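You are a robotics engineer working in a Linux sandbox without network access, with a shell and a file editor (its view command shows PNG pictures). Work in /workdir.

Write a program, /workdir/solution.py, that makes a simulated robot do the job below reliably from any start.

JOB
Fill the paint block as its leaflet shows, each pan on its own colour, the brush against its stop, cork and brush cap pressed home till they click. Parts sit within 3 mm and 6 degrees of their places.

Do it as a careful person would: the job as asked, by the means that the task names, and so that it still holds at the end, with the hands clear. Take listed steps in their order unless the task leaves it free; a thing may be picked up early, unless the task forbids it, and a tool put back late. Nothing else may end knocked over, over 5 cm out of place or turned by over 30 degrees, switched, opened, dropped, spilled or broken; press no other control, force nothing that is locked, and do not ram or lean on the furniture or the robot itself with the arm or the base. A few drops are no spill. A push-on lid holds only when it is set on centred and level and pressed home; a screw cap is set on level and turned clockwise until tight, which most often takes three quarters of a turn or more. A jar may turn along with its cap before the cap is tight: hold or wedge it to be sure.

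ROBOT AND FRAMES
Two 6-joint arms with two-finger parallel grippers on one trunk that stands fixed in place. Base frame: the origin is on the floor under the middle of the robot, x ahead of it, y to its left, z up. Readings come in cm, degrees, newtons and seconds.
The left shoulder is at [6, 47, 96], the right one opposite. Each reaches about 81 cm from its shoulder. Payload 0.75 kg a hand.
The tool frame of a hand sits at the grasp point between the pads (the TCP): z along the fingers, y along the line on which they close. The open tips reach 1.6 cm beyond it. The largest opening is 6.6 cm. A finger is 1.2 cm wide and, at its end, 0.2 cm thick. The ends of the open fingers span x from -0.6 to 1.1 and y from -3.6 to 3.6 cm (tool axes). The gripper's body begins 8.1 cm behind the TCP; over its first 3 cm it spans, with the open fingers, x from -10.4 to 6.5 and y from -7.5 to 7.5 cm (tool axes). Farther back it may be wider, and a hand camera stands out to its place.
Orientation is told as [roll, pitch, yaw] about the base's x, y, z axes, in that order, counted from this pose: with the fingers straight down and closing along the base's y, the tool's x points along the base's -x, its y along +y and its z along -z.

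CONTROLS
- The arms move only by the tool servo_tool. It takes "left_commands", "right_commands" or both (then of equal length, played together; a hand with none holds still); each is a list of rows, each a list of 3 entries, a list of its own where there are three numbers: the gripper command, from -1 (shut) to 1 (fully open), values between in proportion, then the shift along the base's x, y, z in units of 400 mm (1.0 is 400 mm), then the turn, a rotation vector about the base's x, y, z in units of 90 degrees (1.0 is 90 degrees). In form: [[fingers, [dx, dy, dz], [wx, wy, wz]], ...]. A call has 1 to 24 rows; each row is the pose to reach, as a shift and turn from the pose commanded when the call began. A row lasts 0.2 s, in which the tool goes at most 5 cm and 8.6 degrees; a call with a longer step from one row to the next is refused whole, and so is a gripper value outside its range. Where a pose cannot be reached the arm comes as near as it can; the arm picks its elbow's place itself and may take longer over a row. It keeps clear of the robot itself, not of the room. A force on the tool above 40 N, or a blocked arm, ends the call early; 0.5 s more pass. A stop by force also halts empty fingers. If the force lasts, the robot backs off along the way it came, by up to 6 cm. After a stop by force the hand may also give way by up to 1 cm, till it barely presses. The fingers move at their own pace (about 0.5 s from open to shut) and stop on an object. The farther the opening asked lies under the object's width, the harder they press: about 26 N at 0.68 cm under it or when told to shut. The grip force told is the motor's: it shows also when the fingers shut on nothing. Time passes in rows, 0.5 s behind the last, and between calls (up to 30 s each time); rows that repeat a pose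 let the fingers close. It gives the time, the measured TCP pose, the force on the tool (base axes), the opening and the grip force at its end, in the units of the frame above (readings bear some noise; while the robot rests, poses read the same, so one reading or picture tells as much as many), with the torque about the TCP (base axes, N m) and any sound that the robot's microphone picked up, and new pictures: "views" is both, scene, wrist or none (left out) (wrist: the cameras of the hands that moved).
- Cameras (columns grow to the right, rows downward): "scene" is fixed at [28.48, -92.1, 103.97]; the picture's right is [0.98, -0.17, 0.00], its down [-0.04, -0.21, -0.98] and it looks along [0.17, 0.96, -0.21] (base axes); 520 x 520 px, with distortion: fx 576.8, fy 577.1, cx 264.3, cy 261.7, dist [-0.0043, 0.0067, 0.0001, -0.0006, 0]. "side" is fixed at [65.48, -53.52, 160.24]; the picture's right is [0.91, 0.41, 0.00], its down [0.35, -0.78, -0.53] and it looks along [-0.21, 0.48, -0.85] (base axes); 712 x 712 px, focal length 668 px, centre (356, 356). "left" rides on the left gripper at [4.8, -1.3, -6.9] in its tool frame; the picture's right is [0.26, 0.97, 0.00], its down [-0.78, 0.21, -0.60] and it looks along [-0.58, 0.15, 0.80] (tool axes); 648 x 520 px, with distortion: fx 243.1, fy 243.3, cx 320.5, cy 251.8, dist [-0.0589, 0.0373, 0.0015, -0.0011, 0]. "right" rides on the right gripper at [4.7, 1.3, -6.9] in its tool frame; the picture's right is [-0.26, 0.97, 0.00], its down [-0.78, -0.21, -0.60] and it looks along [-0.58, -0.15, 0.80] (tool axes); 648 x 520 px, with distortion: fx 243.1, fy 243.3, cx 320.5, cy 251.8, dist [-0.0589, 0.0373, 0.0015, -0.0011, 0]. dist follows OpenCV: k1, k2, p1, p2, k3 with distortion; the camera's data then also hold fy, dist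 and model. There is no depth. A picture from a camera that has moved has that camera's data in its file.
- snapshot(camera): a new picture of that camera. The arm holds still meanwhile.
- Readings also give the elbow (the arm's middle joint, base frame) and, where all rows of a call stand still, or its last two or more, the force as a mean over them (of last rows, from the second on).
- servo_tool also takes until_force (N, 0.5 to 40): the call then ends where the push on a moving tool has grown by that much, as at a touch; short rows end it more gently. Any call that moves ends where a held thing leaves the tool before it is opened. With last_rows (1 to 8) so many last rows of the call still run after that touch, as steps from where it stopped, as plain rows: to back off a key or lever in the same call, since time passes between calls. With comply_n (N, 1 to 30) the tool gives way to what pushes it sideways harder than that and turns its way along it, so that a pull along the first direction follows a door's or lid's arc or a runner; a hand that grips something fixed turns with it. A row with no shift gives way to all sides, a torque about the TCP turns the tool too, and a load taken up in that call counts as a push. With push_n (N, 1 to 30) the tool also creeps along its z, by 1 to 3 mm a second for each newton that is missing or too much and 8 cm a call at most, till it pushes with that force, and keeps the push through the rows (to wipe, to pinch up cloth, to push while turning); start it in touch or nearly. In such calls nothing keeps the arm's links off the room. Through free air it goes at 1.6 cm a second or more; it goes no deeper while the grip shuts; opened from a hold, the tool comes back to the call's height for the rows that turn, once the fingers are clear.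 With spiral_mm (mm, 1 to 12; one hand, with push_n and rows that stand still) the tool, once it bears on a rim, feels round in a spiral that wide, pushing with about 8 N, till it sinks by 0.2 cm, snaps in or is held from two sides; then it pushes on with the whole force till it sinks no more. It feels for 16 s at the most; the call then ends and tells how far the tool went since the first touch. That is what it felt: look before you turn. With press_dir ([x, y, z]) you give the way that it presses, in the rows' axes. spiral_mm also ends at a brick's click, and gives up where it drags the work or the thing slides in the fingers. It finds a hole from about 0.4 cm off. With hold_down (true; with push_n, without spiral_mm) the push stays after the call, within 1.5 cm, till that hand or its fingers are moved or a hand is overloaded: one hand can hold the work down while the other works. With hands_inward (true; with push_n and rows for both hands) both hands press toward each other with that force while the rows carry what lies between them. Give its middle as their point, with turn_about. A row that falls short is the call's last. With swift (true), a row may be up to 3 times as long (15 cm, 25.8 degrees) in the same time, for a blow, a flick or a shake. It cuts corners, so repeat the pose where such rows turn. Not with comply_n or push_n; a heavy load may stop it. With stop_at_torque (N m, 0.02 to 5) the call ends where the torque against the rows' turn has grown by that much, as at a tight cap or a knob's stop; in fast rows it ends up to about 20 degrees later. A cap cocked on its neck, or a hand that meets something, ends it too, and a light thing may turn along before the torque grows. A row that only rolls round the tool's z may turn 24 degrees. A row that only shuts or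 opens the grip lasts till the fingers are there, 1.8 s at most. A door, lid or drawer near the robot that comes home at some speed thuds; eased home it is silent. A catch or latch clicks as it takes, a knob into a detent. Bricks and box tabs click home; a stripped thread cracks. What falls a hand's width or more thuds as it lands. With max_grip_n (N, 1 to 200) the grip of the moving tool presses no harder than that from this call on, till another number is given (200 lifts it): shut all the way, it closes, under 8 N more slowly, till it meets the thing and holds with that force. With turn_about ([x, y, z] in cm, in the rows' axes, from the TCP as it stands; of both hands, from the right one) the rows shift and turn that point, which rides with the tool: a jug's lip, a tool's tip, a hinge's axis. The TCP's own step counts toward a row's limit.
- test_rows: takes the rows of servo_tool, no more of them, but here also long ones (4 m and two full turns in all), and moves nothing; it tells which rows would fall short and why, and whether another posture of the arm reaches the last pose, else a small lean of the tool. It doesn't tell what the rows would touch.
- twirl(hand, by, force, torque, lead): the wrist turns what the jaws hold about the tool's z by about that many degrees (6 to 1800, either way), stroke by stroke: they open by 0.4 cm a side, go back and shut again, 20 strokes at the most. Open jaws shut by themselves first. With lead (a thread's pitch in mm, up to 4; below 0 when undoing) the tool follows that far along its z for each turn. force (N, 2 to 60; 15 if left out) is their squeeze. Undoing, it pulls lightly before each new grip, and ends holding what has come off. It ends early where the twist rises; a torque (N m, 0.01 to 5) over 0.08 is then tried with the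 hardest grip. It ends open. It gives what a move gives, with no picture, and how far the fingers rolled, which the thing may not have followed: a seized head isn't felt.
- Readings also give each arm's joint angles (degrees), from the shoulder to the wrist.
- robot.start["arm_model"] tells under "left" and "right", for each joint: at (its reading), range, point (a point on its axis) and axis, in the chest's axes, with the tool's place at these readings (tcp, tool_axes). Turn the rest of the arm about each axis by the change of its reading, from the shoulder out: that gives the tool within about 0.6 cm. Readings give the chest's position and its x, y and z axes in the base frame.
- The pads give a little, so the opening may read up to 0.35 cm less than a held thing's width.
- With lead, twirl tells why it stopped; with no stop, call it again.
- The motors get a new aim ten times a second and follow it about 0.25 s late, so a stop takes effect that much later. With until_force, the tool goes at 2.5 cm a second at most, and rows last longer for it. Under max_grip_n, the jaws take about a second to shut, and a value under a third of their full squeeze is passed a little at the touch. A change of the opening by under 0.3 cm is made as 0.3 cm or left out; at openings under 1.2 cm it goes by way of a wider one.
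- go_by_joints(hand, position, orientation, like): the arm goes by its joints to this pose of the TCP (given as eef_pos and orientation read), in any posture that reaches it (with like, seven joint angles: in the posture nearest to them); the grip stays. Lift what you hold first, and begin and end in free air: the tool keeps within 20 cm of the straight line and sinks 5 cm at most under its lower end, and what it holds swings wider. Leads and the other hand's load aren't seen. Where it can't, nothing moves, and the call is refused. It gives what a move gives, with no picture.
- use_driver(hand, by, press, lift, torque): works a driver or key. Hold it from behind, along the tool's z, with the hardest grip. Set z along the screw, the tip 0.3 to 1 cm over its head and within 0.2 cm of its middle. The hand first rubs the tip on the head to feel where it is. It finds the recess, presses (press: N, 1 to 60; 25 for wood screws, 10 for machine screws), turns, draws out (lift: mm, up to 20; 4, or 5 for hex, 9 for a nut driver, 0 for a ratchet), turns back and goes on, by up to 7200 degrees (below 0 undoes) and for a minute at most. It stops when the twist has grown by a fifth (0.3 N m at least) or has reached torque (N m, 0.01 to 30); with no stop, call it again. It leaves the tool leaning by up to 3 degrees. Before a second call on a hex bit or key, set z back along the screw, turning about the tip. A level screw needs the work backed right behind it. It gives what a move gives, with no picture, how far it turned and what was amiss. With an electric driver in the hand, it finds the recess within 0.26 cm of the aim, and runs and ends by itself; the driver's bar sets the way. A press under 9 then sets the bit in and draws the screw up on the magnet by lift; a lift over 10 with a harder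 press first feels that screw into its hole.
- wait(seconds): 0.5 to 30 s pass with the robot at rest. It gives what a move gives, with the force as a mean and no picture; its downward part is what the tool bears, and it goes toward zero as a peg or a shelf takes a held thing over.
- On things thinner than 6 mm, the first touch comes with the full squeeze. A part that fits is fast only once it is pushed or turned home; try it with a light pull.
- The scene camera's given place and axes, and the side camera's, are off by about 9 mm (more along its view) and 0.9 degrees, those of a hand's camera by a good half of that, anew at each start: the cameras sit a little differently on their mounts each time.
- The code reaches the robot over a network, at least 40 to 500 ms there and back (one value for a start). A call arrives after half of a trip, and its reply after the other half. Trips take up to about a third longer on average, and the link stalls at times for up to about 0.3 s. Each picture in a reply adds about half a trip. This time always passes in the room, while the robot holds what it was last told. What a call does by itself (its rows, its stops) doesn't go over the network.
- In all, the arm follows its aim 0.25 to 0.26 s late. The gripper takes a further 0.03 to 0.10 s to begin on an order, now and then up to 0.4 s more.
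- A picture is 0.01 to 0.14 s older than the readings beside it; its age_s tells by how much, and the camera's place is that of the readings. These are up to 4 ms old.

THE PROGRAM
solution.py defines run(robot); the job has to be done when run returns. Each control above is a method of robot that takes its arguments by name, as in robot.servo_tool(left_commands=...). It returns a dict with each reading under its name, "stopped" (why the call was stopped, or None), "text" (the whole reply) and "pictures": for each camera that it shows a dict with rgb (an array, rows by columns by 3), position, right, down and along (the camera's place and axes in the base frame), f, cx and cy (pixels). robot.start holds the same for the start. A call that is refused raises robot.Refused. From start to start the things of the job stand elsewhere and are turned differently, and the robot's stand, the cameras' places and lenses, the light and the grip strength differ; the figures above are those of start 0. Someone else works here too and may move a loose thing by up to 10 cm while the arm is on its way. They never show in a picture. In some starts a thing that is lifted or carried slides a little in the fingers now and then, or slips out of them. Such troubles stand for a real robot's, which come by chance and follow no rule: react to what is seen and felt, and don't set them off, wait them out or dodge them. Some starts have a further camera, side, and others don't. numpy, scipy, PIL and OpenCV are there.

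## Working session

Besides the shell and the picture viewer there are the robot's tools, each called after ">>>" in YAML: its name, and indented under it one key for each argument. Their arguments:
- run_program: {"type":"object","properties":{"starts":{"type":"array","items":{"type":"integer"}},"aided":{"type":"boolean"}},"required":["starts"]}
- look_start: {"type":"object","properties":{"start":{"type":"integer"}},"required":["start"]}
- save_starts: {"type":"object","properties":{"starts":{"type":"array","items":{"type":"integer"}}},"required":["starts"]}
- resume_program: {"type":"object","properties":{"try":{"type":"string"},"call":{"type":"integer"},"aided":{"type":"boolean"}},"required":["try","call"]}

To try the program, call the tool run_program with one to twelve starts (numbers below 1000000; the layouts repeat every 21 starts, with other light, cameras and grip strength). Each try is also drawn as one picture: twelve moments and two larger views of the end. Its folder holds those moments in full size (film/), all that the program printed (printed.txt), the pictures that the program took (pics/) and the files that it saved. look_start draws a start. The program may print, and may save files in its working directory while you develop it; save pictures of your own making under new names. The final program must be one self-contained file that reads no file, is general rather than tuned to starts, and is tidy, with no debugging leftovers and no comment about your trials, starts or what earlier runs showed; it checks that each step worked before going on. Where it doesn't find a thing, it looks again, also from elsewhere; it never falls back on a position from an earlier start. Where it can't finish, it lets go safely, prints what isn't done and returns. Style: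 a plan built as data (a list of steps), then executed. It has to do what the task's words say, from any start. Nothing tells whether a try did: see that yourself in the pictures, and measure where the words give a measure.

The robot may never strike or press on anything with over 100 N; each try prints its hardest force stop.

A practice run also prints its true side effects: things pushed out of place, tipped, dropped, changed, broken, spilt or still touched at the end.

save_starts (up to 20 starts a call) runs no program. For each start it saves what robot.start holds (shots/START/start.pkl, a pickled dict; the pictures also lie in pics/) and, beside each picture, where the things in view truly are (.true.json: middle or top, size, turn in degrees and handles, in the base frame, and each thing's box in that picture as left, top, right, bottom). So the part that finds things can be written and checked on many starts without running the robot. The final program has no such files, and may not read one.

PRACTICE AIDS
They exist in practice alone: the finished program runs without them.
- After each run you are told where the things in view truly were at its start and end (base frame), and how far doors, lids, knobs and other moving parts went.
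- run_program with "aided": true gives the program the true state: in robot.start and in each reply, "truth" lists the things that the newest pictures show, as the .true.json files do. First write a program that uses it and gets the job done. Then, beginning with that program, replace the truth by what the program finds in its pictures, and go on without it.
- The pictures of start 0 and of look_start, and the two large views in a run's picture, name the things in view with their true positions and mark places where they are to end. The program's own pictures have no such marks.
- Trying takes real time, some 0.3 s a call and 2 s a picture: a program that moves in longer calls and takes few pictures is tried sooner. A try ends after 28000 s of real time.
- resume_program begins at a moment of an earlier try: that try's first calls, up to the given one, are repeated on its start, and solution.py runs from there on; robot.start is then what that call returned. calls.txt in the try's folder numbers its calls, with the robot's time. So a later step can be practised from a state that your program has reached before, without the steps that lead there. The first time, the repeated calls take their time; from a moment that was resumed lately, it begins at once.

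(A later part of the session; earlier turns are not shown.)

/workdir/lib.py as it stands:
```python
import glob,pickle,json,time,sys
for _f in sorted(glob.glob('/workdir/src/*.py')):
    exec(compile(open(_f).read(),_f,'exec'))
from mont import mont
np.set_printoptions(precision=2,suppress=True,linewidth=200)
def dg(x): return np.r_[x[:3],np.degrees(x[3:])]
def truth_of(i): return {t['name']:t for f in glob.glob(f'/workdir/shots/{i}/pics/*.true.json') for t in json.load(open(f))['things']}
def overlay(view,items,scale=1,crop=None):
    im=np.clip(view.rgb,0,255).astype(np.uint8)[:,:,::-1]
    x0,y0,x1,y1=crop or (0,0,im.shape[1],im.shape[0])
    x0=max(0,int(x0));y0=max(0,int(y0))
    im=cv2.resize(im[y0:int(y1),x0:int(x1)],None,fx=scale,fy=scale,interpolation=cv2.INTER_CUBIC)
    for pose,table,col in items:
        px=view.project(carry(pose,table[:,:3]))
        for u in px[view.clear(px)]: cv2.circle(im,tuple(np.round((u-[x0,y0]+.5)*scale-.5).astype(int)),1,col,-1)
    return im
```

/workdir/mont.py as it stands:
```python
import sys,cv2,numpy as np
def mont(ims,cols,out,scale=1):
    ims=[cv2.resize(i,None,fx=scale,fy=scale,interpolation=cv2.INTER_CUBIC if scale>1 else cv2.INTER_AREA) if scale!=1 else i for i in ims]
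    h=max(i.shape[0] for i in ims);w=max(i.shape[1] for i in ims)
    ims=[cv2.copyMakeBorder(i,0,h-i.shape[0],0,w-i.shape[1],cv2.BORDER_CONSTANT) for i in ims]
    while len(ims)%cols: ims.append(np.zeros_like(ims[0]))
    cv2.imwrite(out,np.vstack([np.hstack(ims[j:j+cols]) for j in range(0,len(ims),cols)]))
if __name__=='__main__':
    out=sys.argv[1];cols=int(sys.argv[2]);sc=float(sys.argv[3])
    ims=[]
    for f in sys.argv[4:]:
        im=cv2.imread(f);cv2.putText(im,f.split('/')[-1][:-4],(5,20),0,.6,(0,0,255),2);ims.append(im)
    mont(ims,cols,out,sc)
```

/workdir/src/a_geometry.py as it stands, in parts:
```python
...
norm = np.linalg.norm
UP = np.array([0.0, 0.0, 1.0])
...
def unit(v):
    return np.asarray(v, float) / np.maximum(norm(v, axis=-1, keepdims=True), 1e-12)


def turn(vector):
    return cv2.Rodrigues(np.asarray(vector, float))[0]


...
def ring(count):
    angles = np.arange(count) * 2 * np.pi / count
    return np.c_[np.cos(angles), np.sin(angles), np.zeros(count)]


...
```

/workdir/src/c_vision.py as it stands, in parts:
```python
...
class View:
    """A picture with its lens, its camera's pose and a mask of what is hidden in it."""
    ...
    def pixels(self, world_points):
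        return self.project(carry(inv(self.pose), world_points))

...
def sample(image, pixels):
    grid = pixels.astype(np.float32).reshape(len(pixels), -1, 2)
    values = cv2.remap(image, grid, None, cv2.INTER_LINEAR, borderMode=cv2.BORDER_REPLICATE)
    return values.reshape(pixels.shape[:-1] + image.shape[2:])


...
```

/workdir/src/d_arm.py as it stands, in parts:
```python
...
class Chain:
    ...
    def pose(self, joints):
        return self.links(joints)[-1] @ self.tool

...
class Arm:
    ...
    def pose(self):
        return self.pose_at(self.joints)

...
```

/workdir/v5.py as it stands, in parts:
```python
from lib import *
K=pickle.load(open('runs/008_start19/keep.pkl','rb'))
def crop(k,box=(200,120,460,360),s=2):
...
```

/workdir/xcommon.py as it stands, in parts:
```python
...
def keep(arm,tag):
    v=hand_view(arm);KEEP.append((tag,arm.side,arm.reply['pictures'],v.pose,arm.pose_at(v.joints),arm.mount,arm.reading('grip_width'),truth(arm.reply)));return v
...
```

View /workdir/my/a.png

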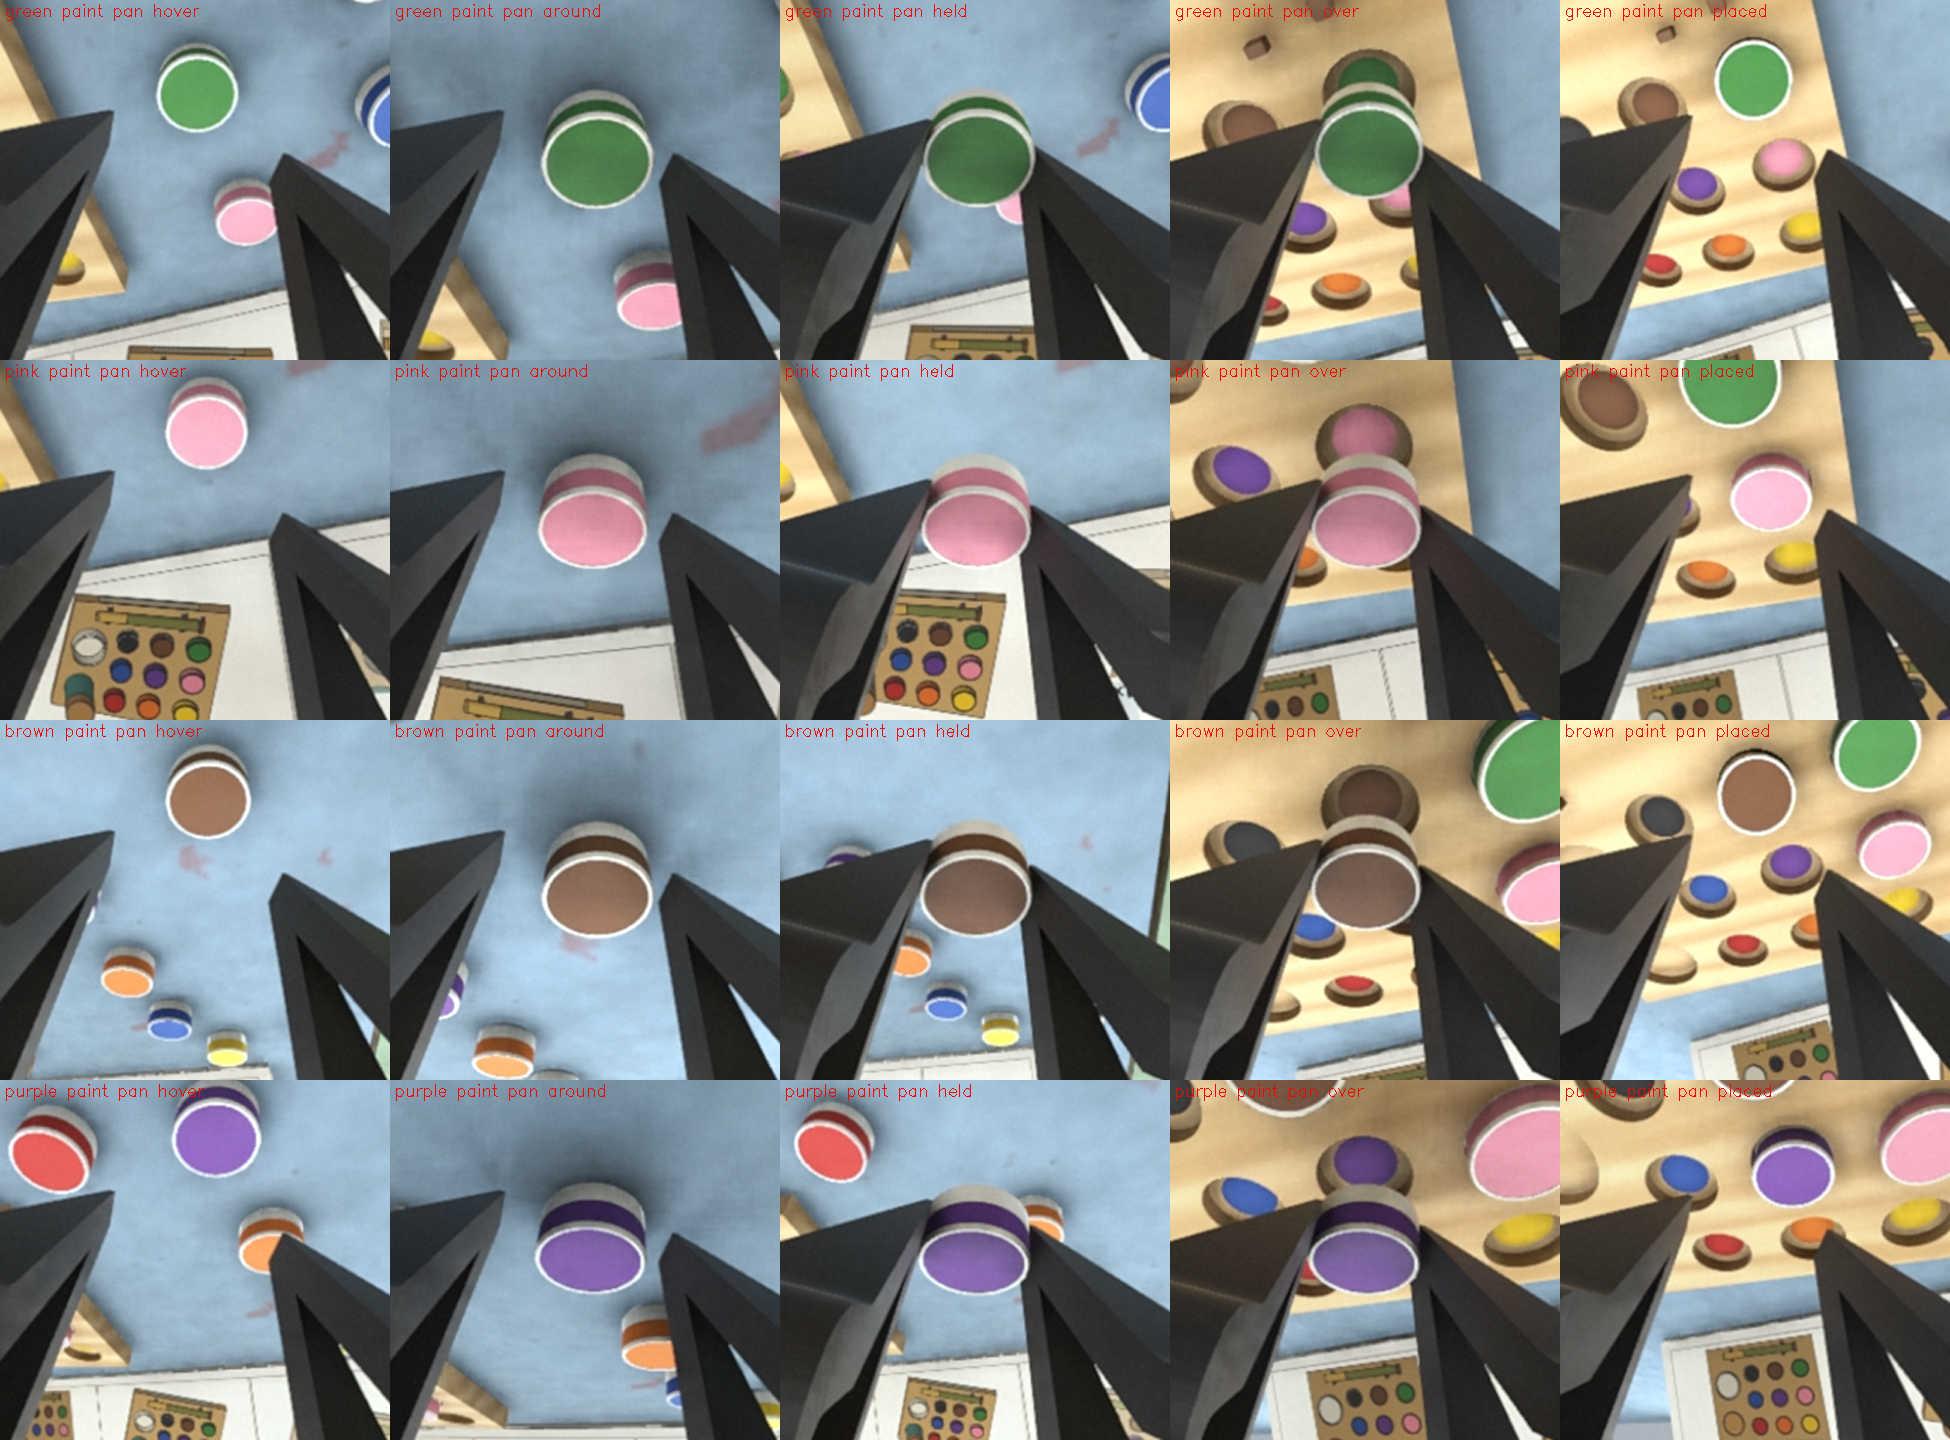

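View /workdir/my/b.png

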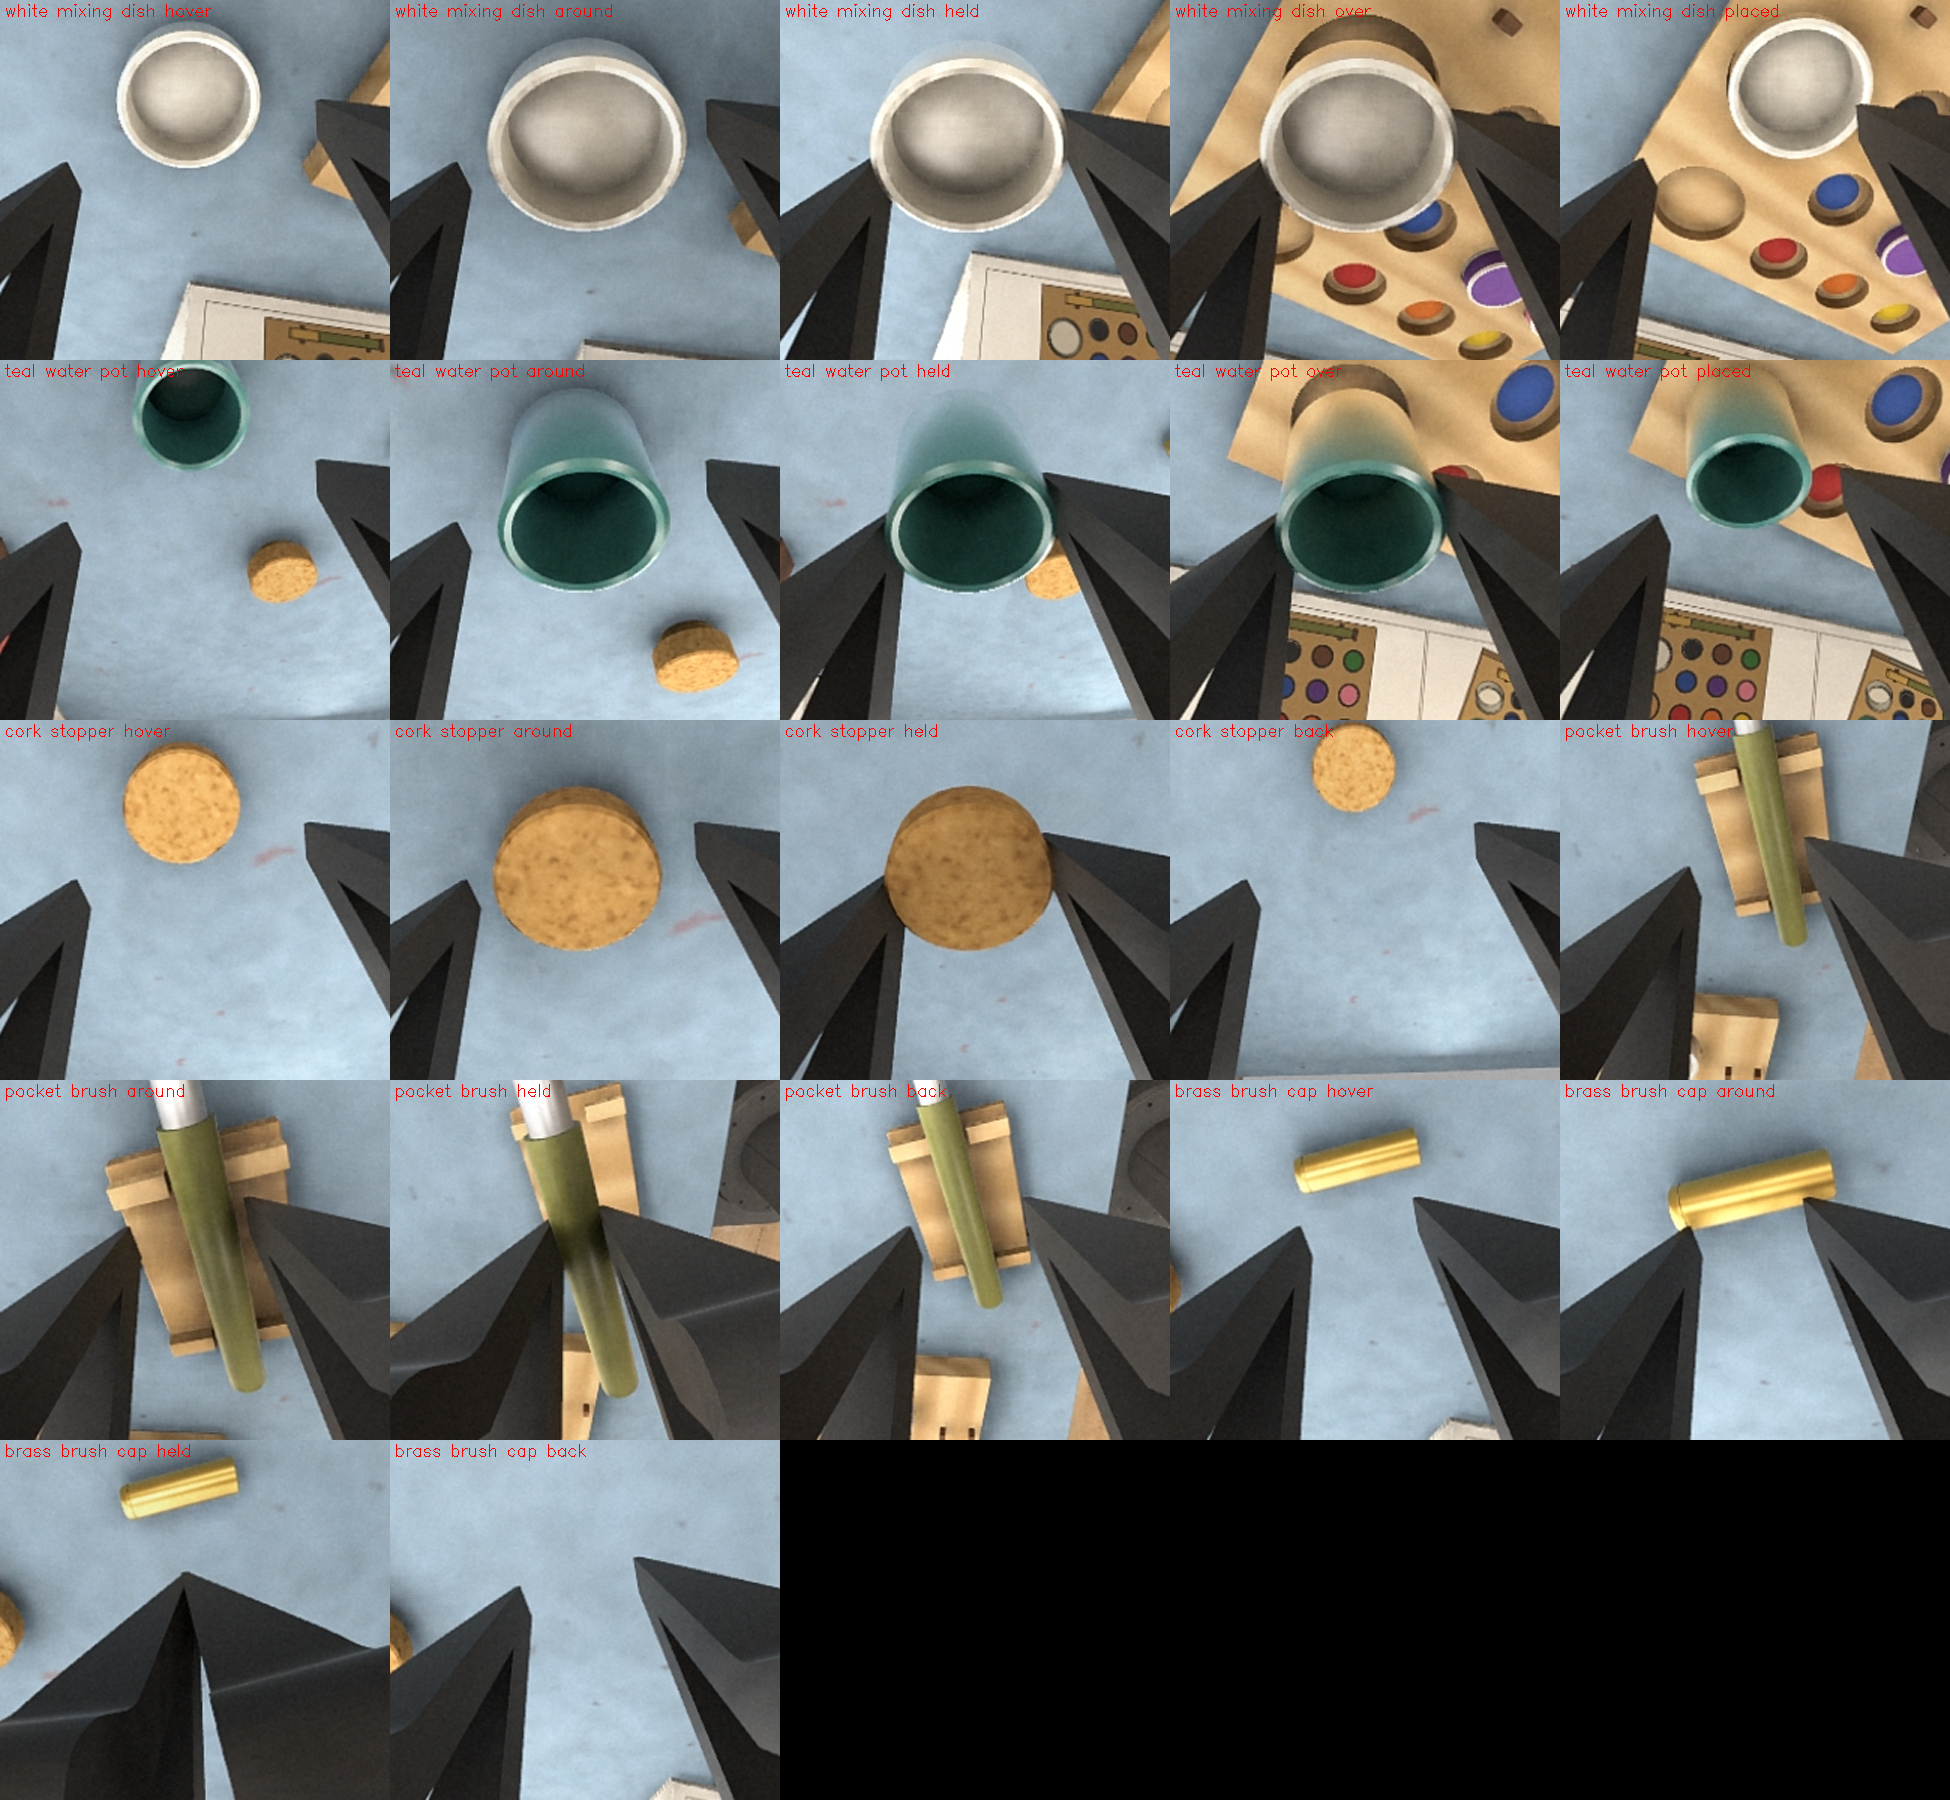

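```bash
cd /workdir && cat > v6.py <<'EOF'
from lib import *
import matplotlib; matplotlib.use('Agg')
import matplotlib.pyplot as plt
K=pickle.load(open('runs/008_start19/keep.pkl','rb'))
from scipy.optimize import minimize
H={'pan':75.6,'dish':75.8,'pot':78.2,'cork':76.2};RR={'pan':1.4,'dish':2.4,'pot':2.,'cork':2.}
fig,ax=plt.subplots(4,4,figsize=(20,14));ax=ax.ravel();n=0
for k in K:
    tag=k[0];kind=[a for a in H if a in tag]
    if not kind or not tag.endswith(('around','hover')):continue
    kind=kind[0];name=tag.rsplit(' ',1)[0];v=View(k[2][k[1]]);v.pose=k[3];R=RR[kind]
    c=np.array(k[7][name]['centre'])+[-.28,-.32,0];c[2]=H[kind]
    rs=np.arange(R-.7,R+.3,.01)
    def prof(xy,sel=slice(None)): return sample(v.smooth,v.pixels(np.r_[xy,c[2]]+rs[:,None,None]*ring(64)[sel])).mean(1)
    def cost(xy): return -(np.diff(prof(xy),axis=0)**2).sum()
    g=[(cost(c[:2]+[a,b]),a,b) for a in np.arange(-.4,.41,.04) for b in np.arange(-.4,.41,.04)];_,a,b=min(g)
    xy=minimize(cost,c[:2]+[a,b],method='Nelder-Mead',options=dict(initial_simplex=c[:2]+[a,b]+np.array([[0,0],[.03,0],[0,.03]]))).x
    p=prof(xy);d=norm(np.diff(p,axis=0),axis=1);pk=[(round(rs[i]+.005,3),round(d[i],1)) for i in range(1,len(d)-1) if d[i]>d[i-1] and d[i]>d[i+1] and d[i]>2]
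    print(tag,xy-c[:2],[(float(a),float(b)) for a,b in pk])
    if tag.endswith('around'):
        for j,cc in enumerate('rgb'):ax[n].plot(rs,p[:,j],cc)
        ax[n].set_title(tag);ax[n].grid();n+=1
        u=unit(np.r_[v.pose[:2,3]-xy,0]);zs=np.arange(73.5,c[2]+.3,.01)
        dirs=np.array([turn(UP*a)@u for a in np.linspace(-.4,.4,9)])
        q=sample(v.smooth,v.pixels(np.r_[xy,0]+R*dirs+zs[:,None,None]*UP)).mean(1)
        for j,cc in enumerate('rgb'):ax[n].plot(zs-74,q[:,j],cc)
        ax[n].grid();n+=1
plt.tight_layout();plt.savefig('my/a.png',dpi=80)
ims=[]
for k in K:
    if k[0] in('teal water pot held','cork stopper held','pocket brush held','white mixing dish held'):
        v=View(k[2]['scene']);p=v.pixels(k[4][:3,3]);ims.append(overlay(v,[],6,(p[0]-45,p[1]-25,p[0]+45,p[1]+55)))
mont(ims,4,'my/b.png')
EOF
python v6.py
```

```text
Traceback (most recent call last):
  File "/workdir/v6.py", line 2, in <module>
    import matplotlib; matplotlib.use('Agg')
    ^^^^^^^^^^^^^^^^^
ModuleNotFoundError: No module named 'matplotlib'
```

View /workdir/my/a.png

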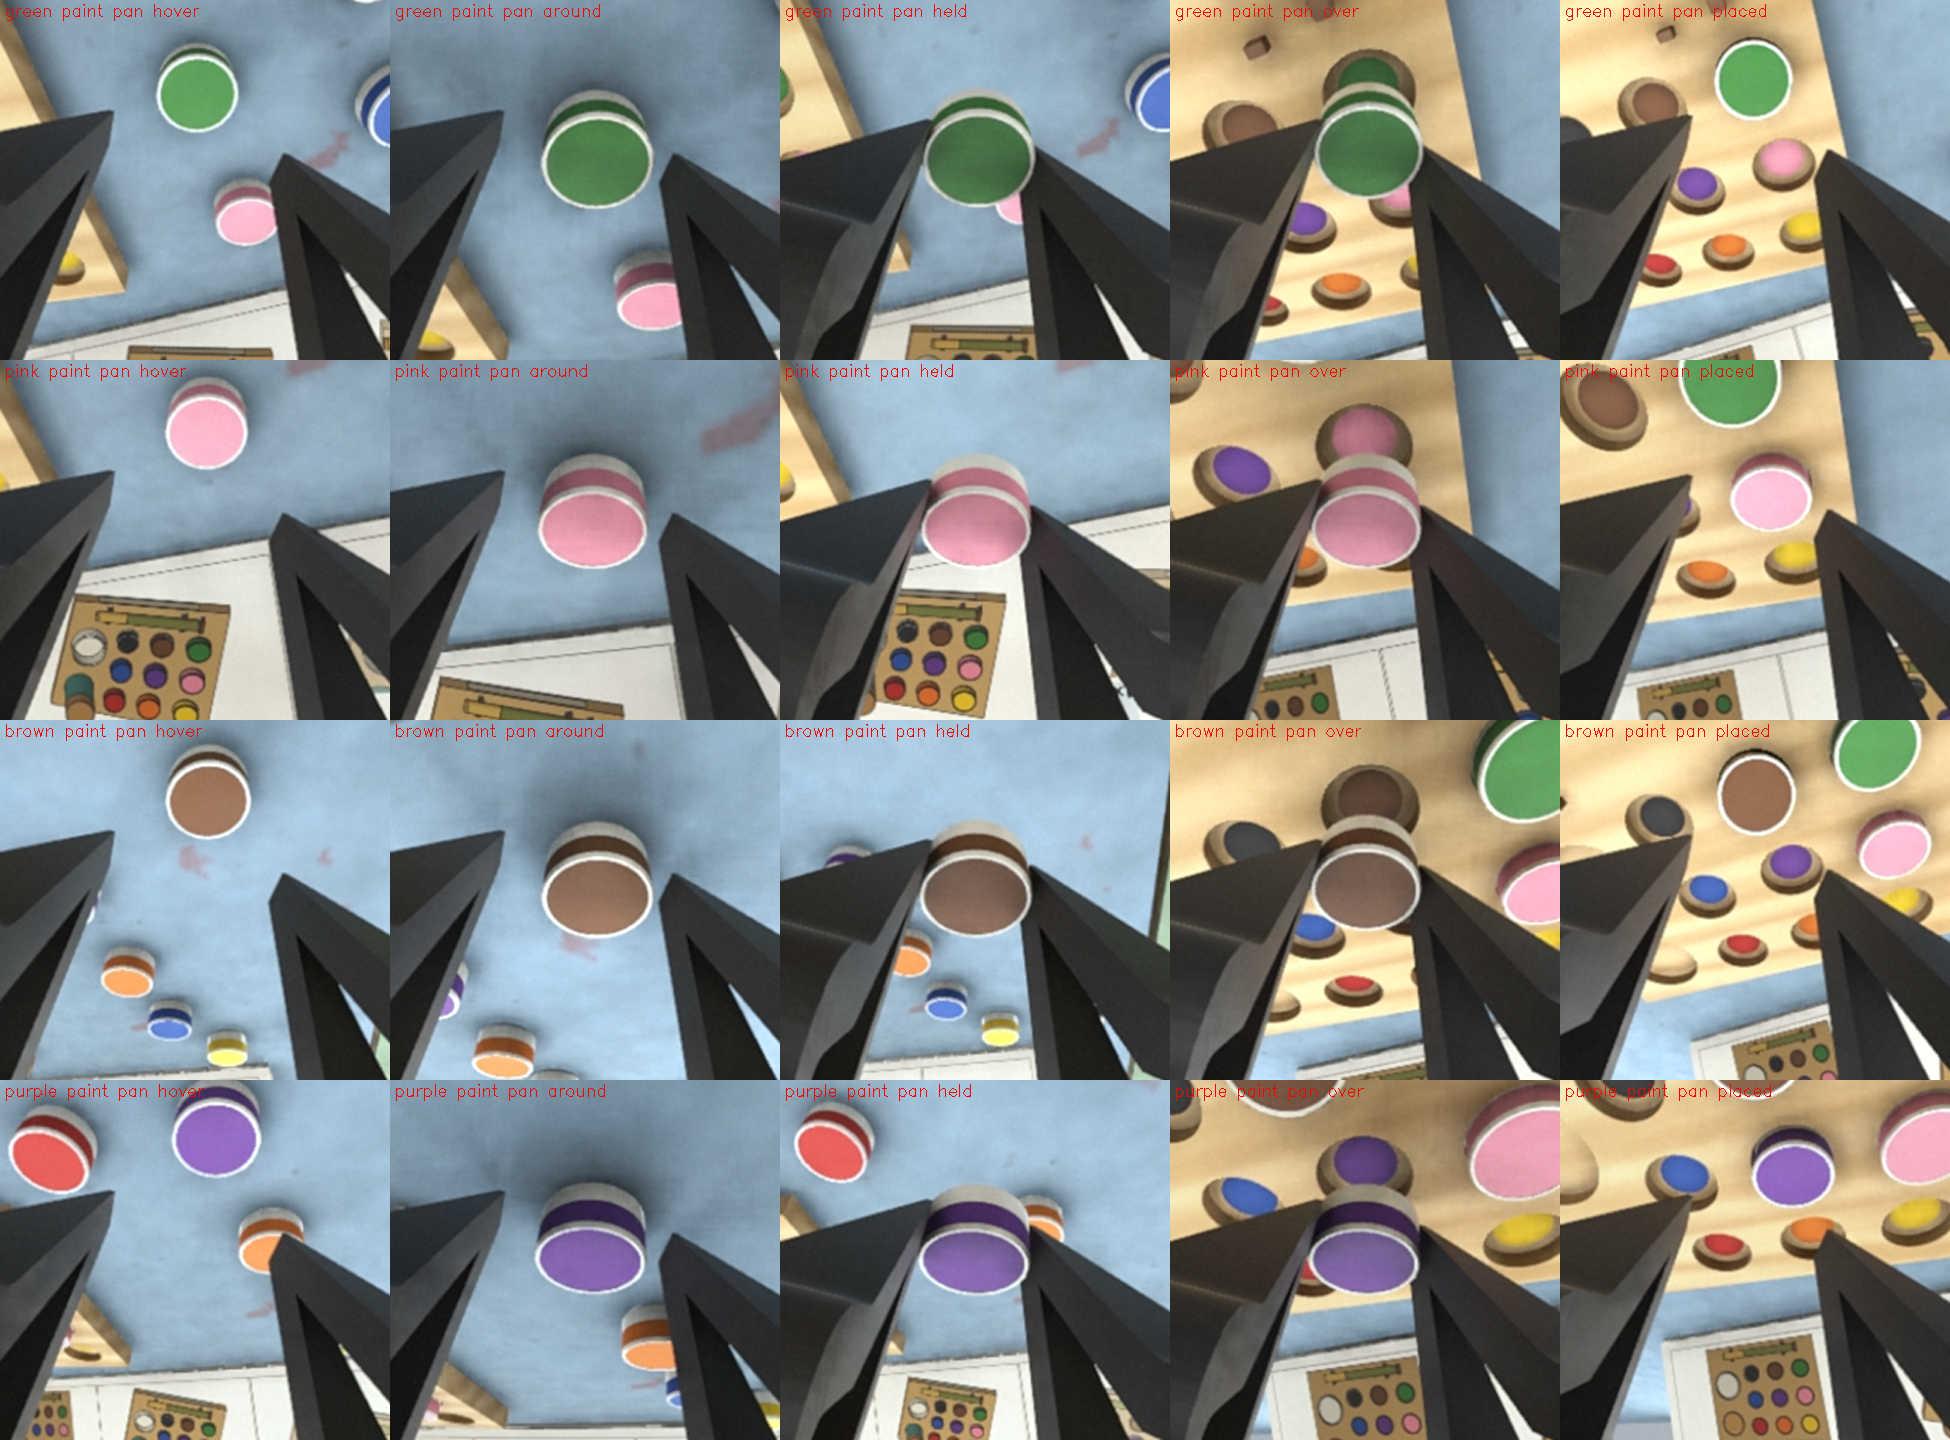

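View /workdir/my/b.png

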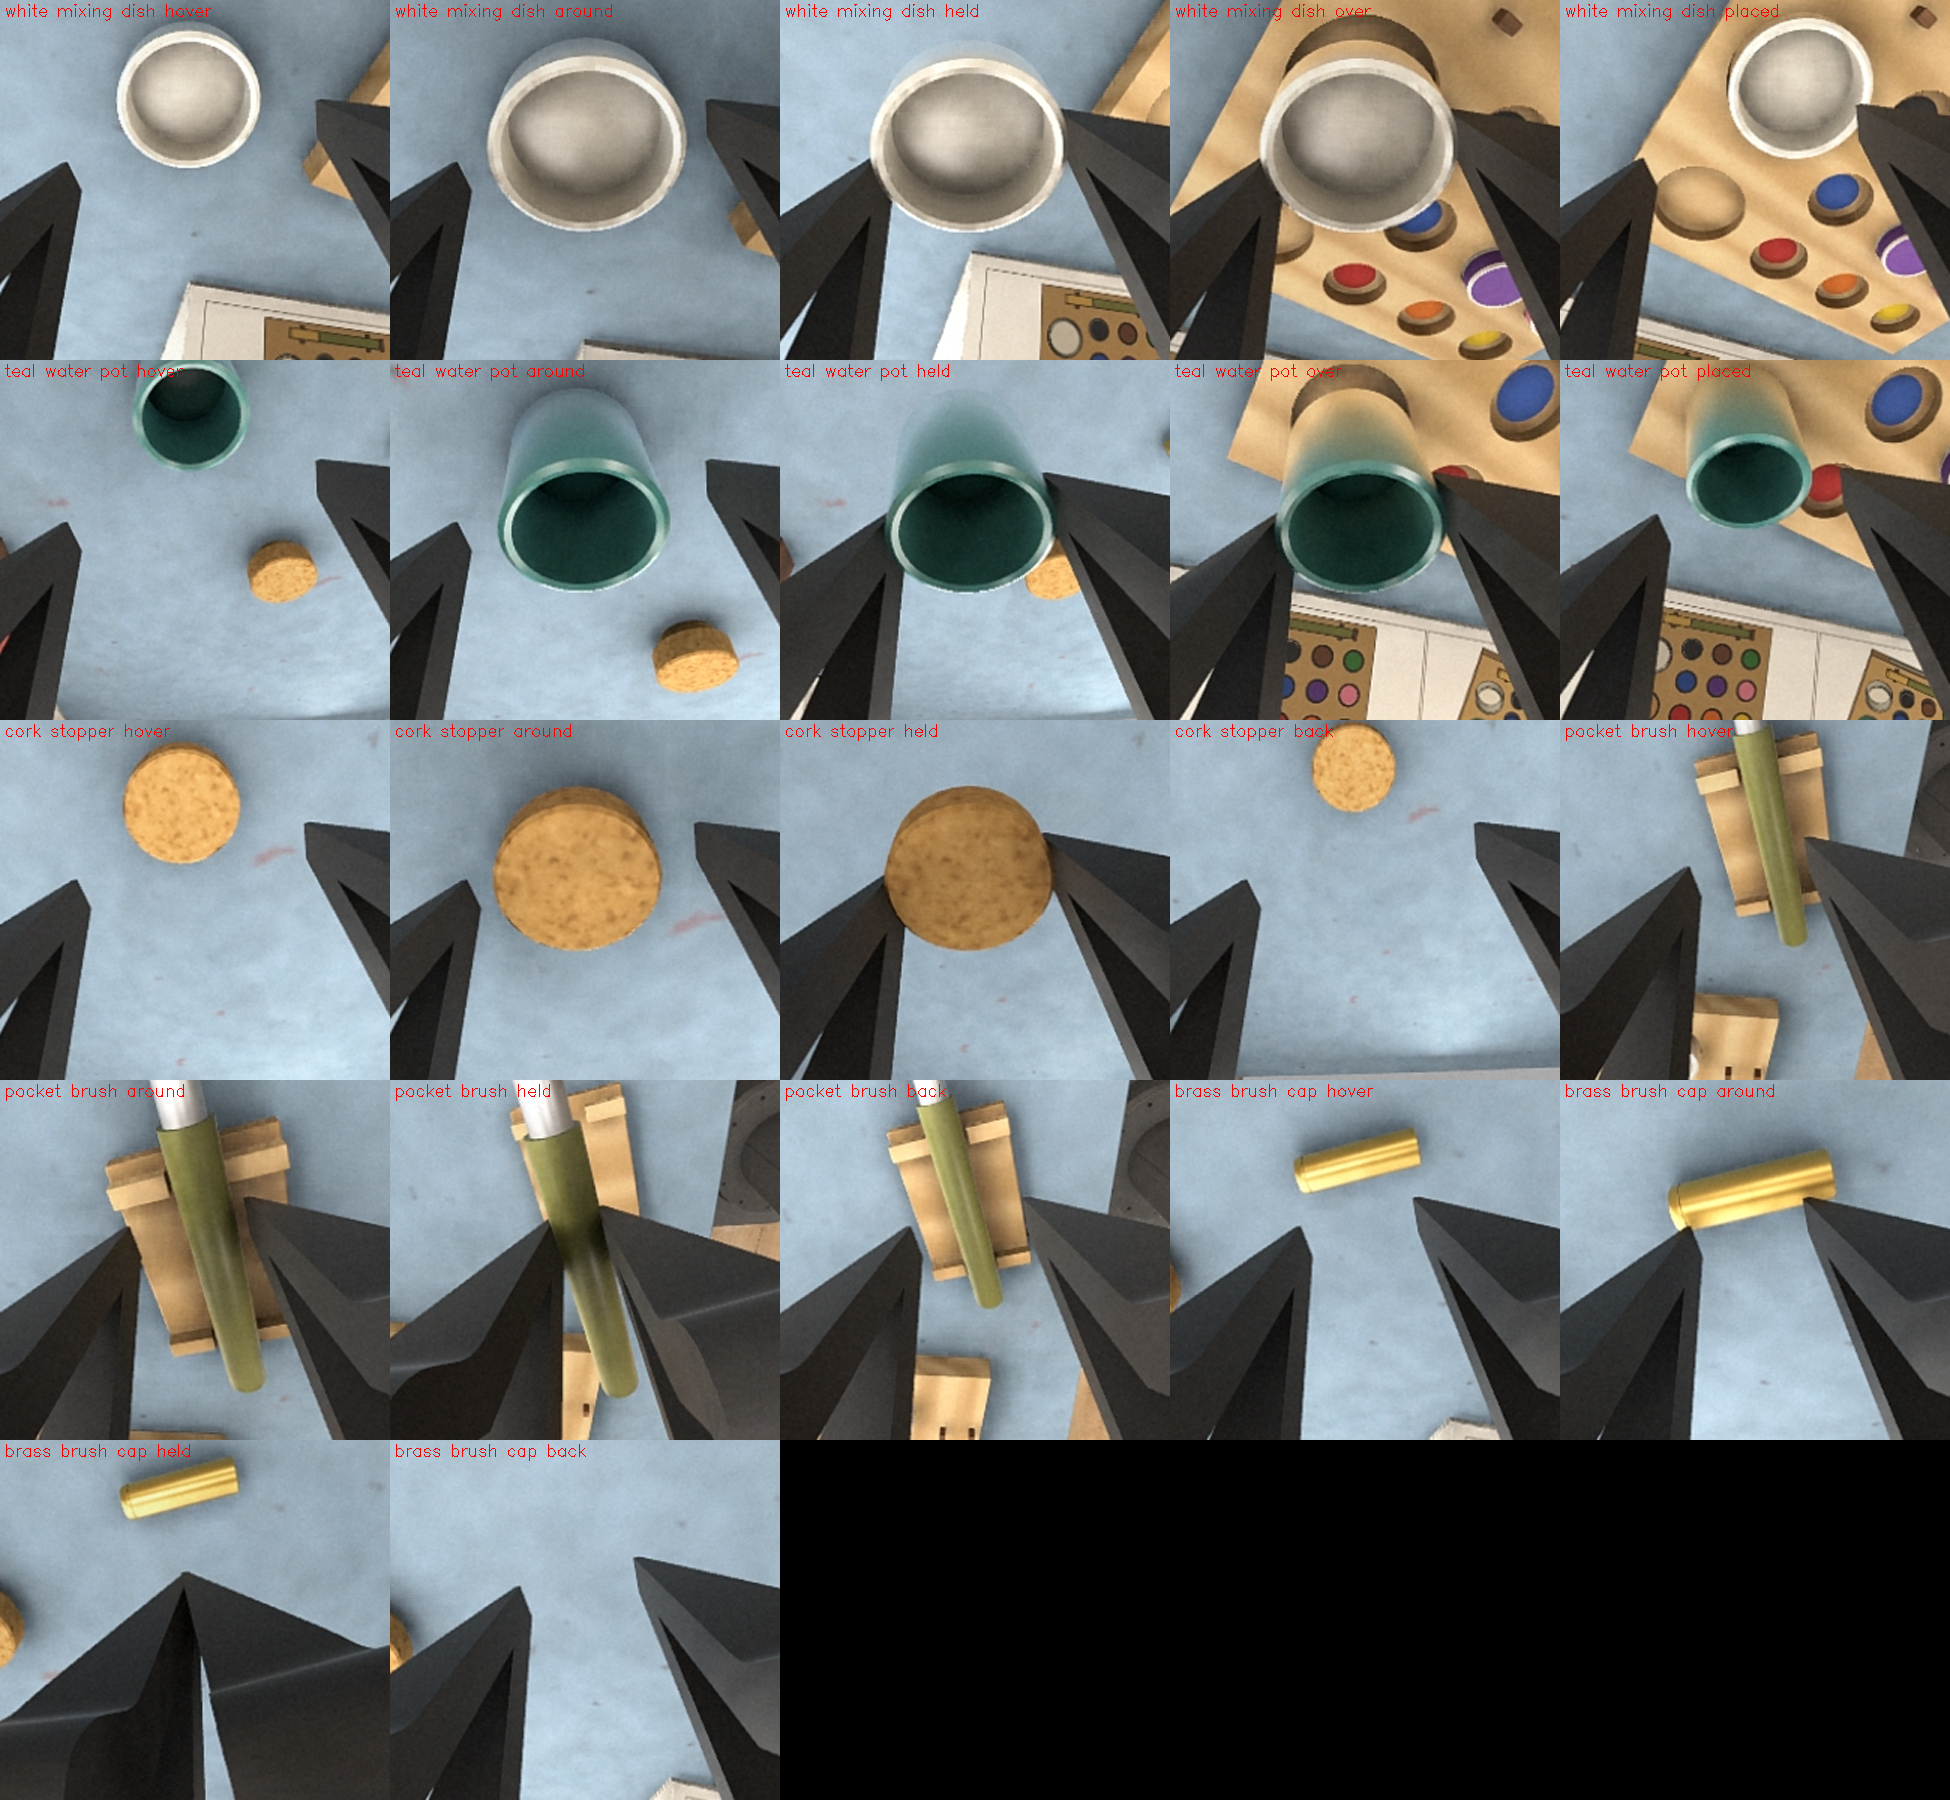

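```bash
cd /workdir && python - <<'EOF'
s=open('v6.py').read()
s=s.replace("import matplotlib; matplotlib.use('Agg')\nimport matplotlib.pyplot as plt\n","").replace("fig,ax=plt.subplots(4,4,figsize=(20,14));ax=ax.ravel();n=0\n","")
a=s.index("        for j,cc in enumerate('rgb'):ax[n].plot(rs");b=s.index("        u=unit(")
s=s[:a]+s[b:]
a=s.index("        for j,cc in enumerate('rgb'):ax[n].plot(zs");b=s.index("ims=[]")
s=s[:a]+"        d=norm(np.diff(q,axis=0),axis=1);print('    side',[(round(float(zs[i]-74),2),round(float(d[i]),1)) for i in range(1,len(d)-1) if d[i]>d[i-1] and d[i]>d[i+1] and d[i]>1],'cam z',v.pose[2,3].round(2))\n"+s[b:]
s=s.replace("[(float(a),float(b)) for a,b in pk]","[(round(float(a),3),round(float(b),1)) for a,b in pk]")
open('v6.py','w').write(s)
EOF
rm my/b.png; python v6.py
```

```text
green paint pan hover [0.26 0.11] [(1.265, 16.5), (1.425, 14.1), (1.595, 2.7)]
green paint pan around [0.29 0.14] [(1.275, 21.4), (1.405, 13.0)]
    side [(0.05, 2.3), (0.09, 3.0), (0.13, 3.3), (0.15, 3.4), (0.17, 3.2), (0.23, 2.6), (0.3, 1.8), (0.71, 5.7), (0.73, 5.9), (0.75, 6.2), (0.77, 5.7), (0.82, 5.1), (0.91, 1.9), (1.33, 6.1), (1.44, 9.3), (1.5, 7.6), (1.54, 6.1), (1.57, 5.0), (1.61, 4.7), (1.66, 4.2), (1.8, 8.9), (1.83, 11.2), (1.85, 12.7)] cam z 83.27
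pink paint pan hover [0.34 0.01] [(1.255, 5.5), (1.405, 12.2)]
pink paint pan around [ 0.39 -0.01] [(1.285, 8.5), (1.385, 11.3)]
    side [(0.1, 5.6), (0.13, 5.5), (0.71, 4.3), (0.73, 4.3), (0.75, 4.3), (1.41, 7.1), (1.58, 4.6), (1.6, 4.8), (1.71, 5.5), (1.73, 6.0)] cam z 82.18
brown paint pan hover [0.3  0.19] [(1.255, 17.6), (1.415, 13.5), (1.625, 2.4), (1.665, 2.7)]
brown paint pan around [0.3  0.19] [(1.265, 22.2), (1.385, 12.1), (1.485, 6.2)]
    side [(0.08, 3.2), (0.16, 5.2), (0.18, 5.5), (0.23, 4.0), (0.3, 1.7), (0.32, 1.5), (0.51, 1.0), (0.76, 11.0), (0.79, 10.7), (1.43, 13.4), (1.46, 13.0), (1.52, 7.9), (1.57, 6.2), (1.63, 8.1), (1.78, 17.3), (1.81, 16.3)] cam z 82.32
purple paint pan hover [0.27 0.14] [(1.255, 14.2), (1.415, 11.6)]
purple paint pan around [0.28 0.16] [(1.275, 15.3), (1.385, 11.3), (1.515, 3.2), (1.545, 2.7)]
    side [(-0.18, 1.3), (-0.15, 1.3), (-0.13, 1.3), (-0.1, 1.3), (-0.07, 1.1), (-0.05, 1.2), (0.16, 5.7), (0.75, 10.9), (0.77, 9.9), (1.42, 10.9), (1.44, 11.0), (1.6, 11.2), (1.62, 11.2), (1.72, 12.9)] cam z 81.15
white mixing dish hover [-0.06  0.16] [(2.085, 12.8), (2.395, 15.8)]
white mixing dish around [-0.07  0.15] [(2.095, 14.2), (2.405, 15.1)]
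    side [(0.1, 1.0), (0.13, 1.1), (0.17, 1.3), (0.22, 1.6), (0.24, 1.6), (0.29, 1.6), (0.32, 1.4), (1.61, 1.4), (1.73, 4.5), (1.78, 5.4), (1.82, 5.3), (1.86, 4.4), (1.89, 2.8), (1.93, 1.9), (1.95, 1.5)] cam z 83.5
teal water pot hover [-0.16  0.18] [(1.695, 17.0), (1.835, 2.2)]
teal water pot around [-0.13  0.15] [(1.705, 21.1), (1.855, 4.2), (1.965, 4.7), (2.005, 5.0)]
    side [(0.08, 1.1), (0.1, 1.3), (0.13, 1.4), (0.15, 1.3), (0.18, 1.3), (4.07, 2.1), (4.13, 5.3), (4.15, 5.8), (4.17, 5.5), (4.26, 1.3)] cam z 84.78
cork stopper hover [-0.21  0.03] [(1.985, 6.1)]
cork stopper around [-0.33 -0.  ] [(1.825, 2.2), (1.945, 4.8), (1.985, 4.9)]
    side [(1.16, 1.1), (1.19, 1.4), (1.22, 1.5), (1.24, 1.6), (1.28, 1.5), (1.35, 1.5), (1.39, 1.3), (2.31, 1.7), (2.33, 1.8), (2.41, 3.0), (2.44, 3.1)] cam z 83.53
```

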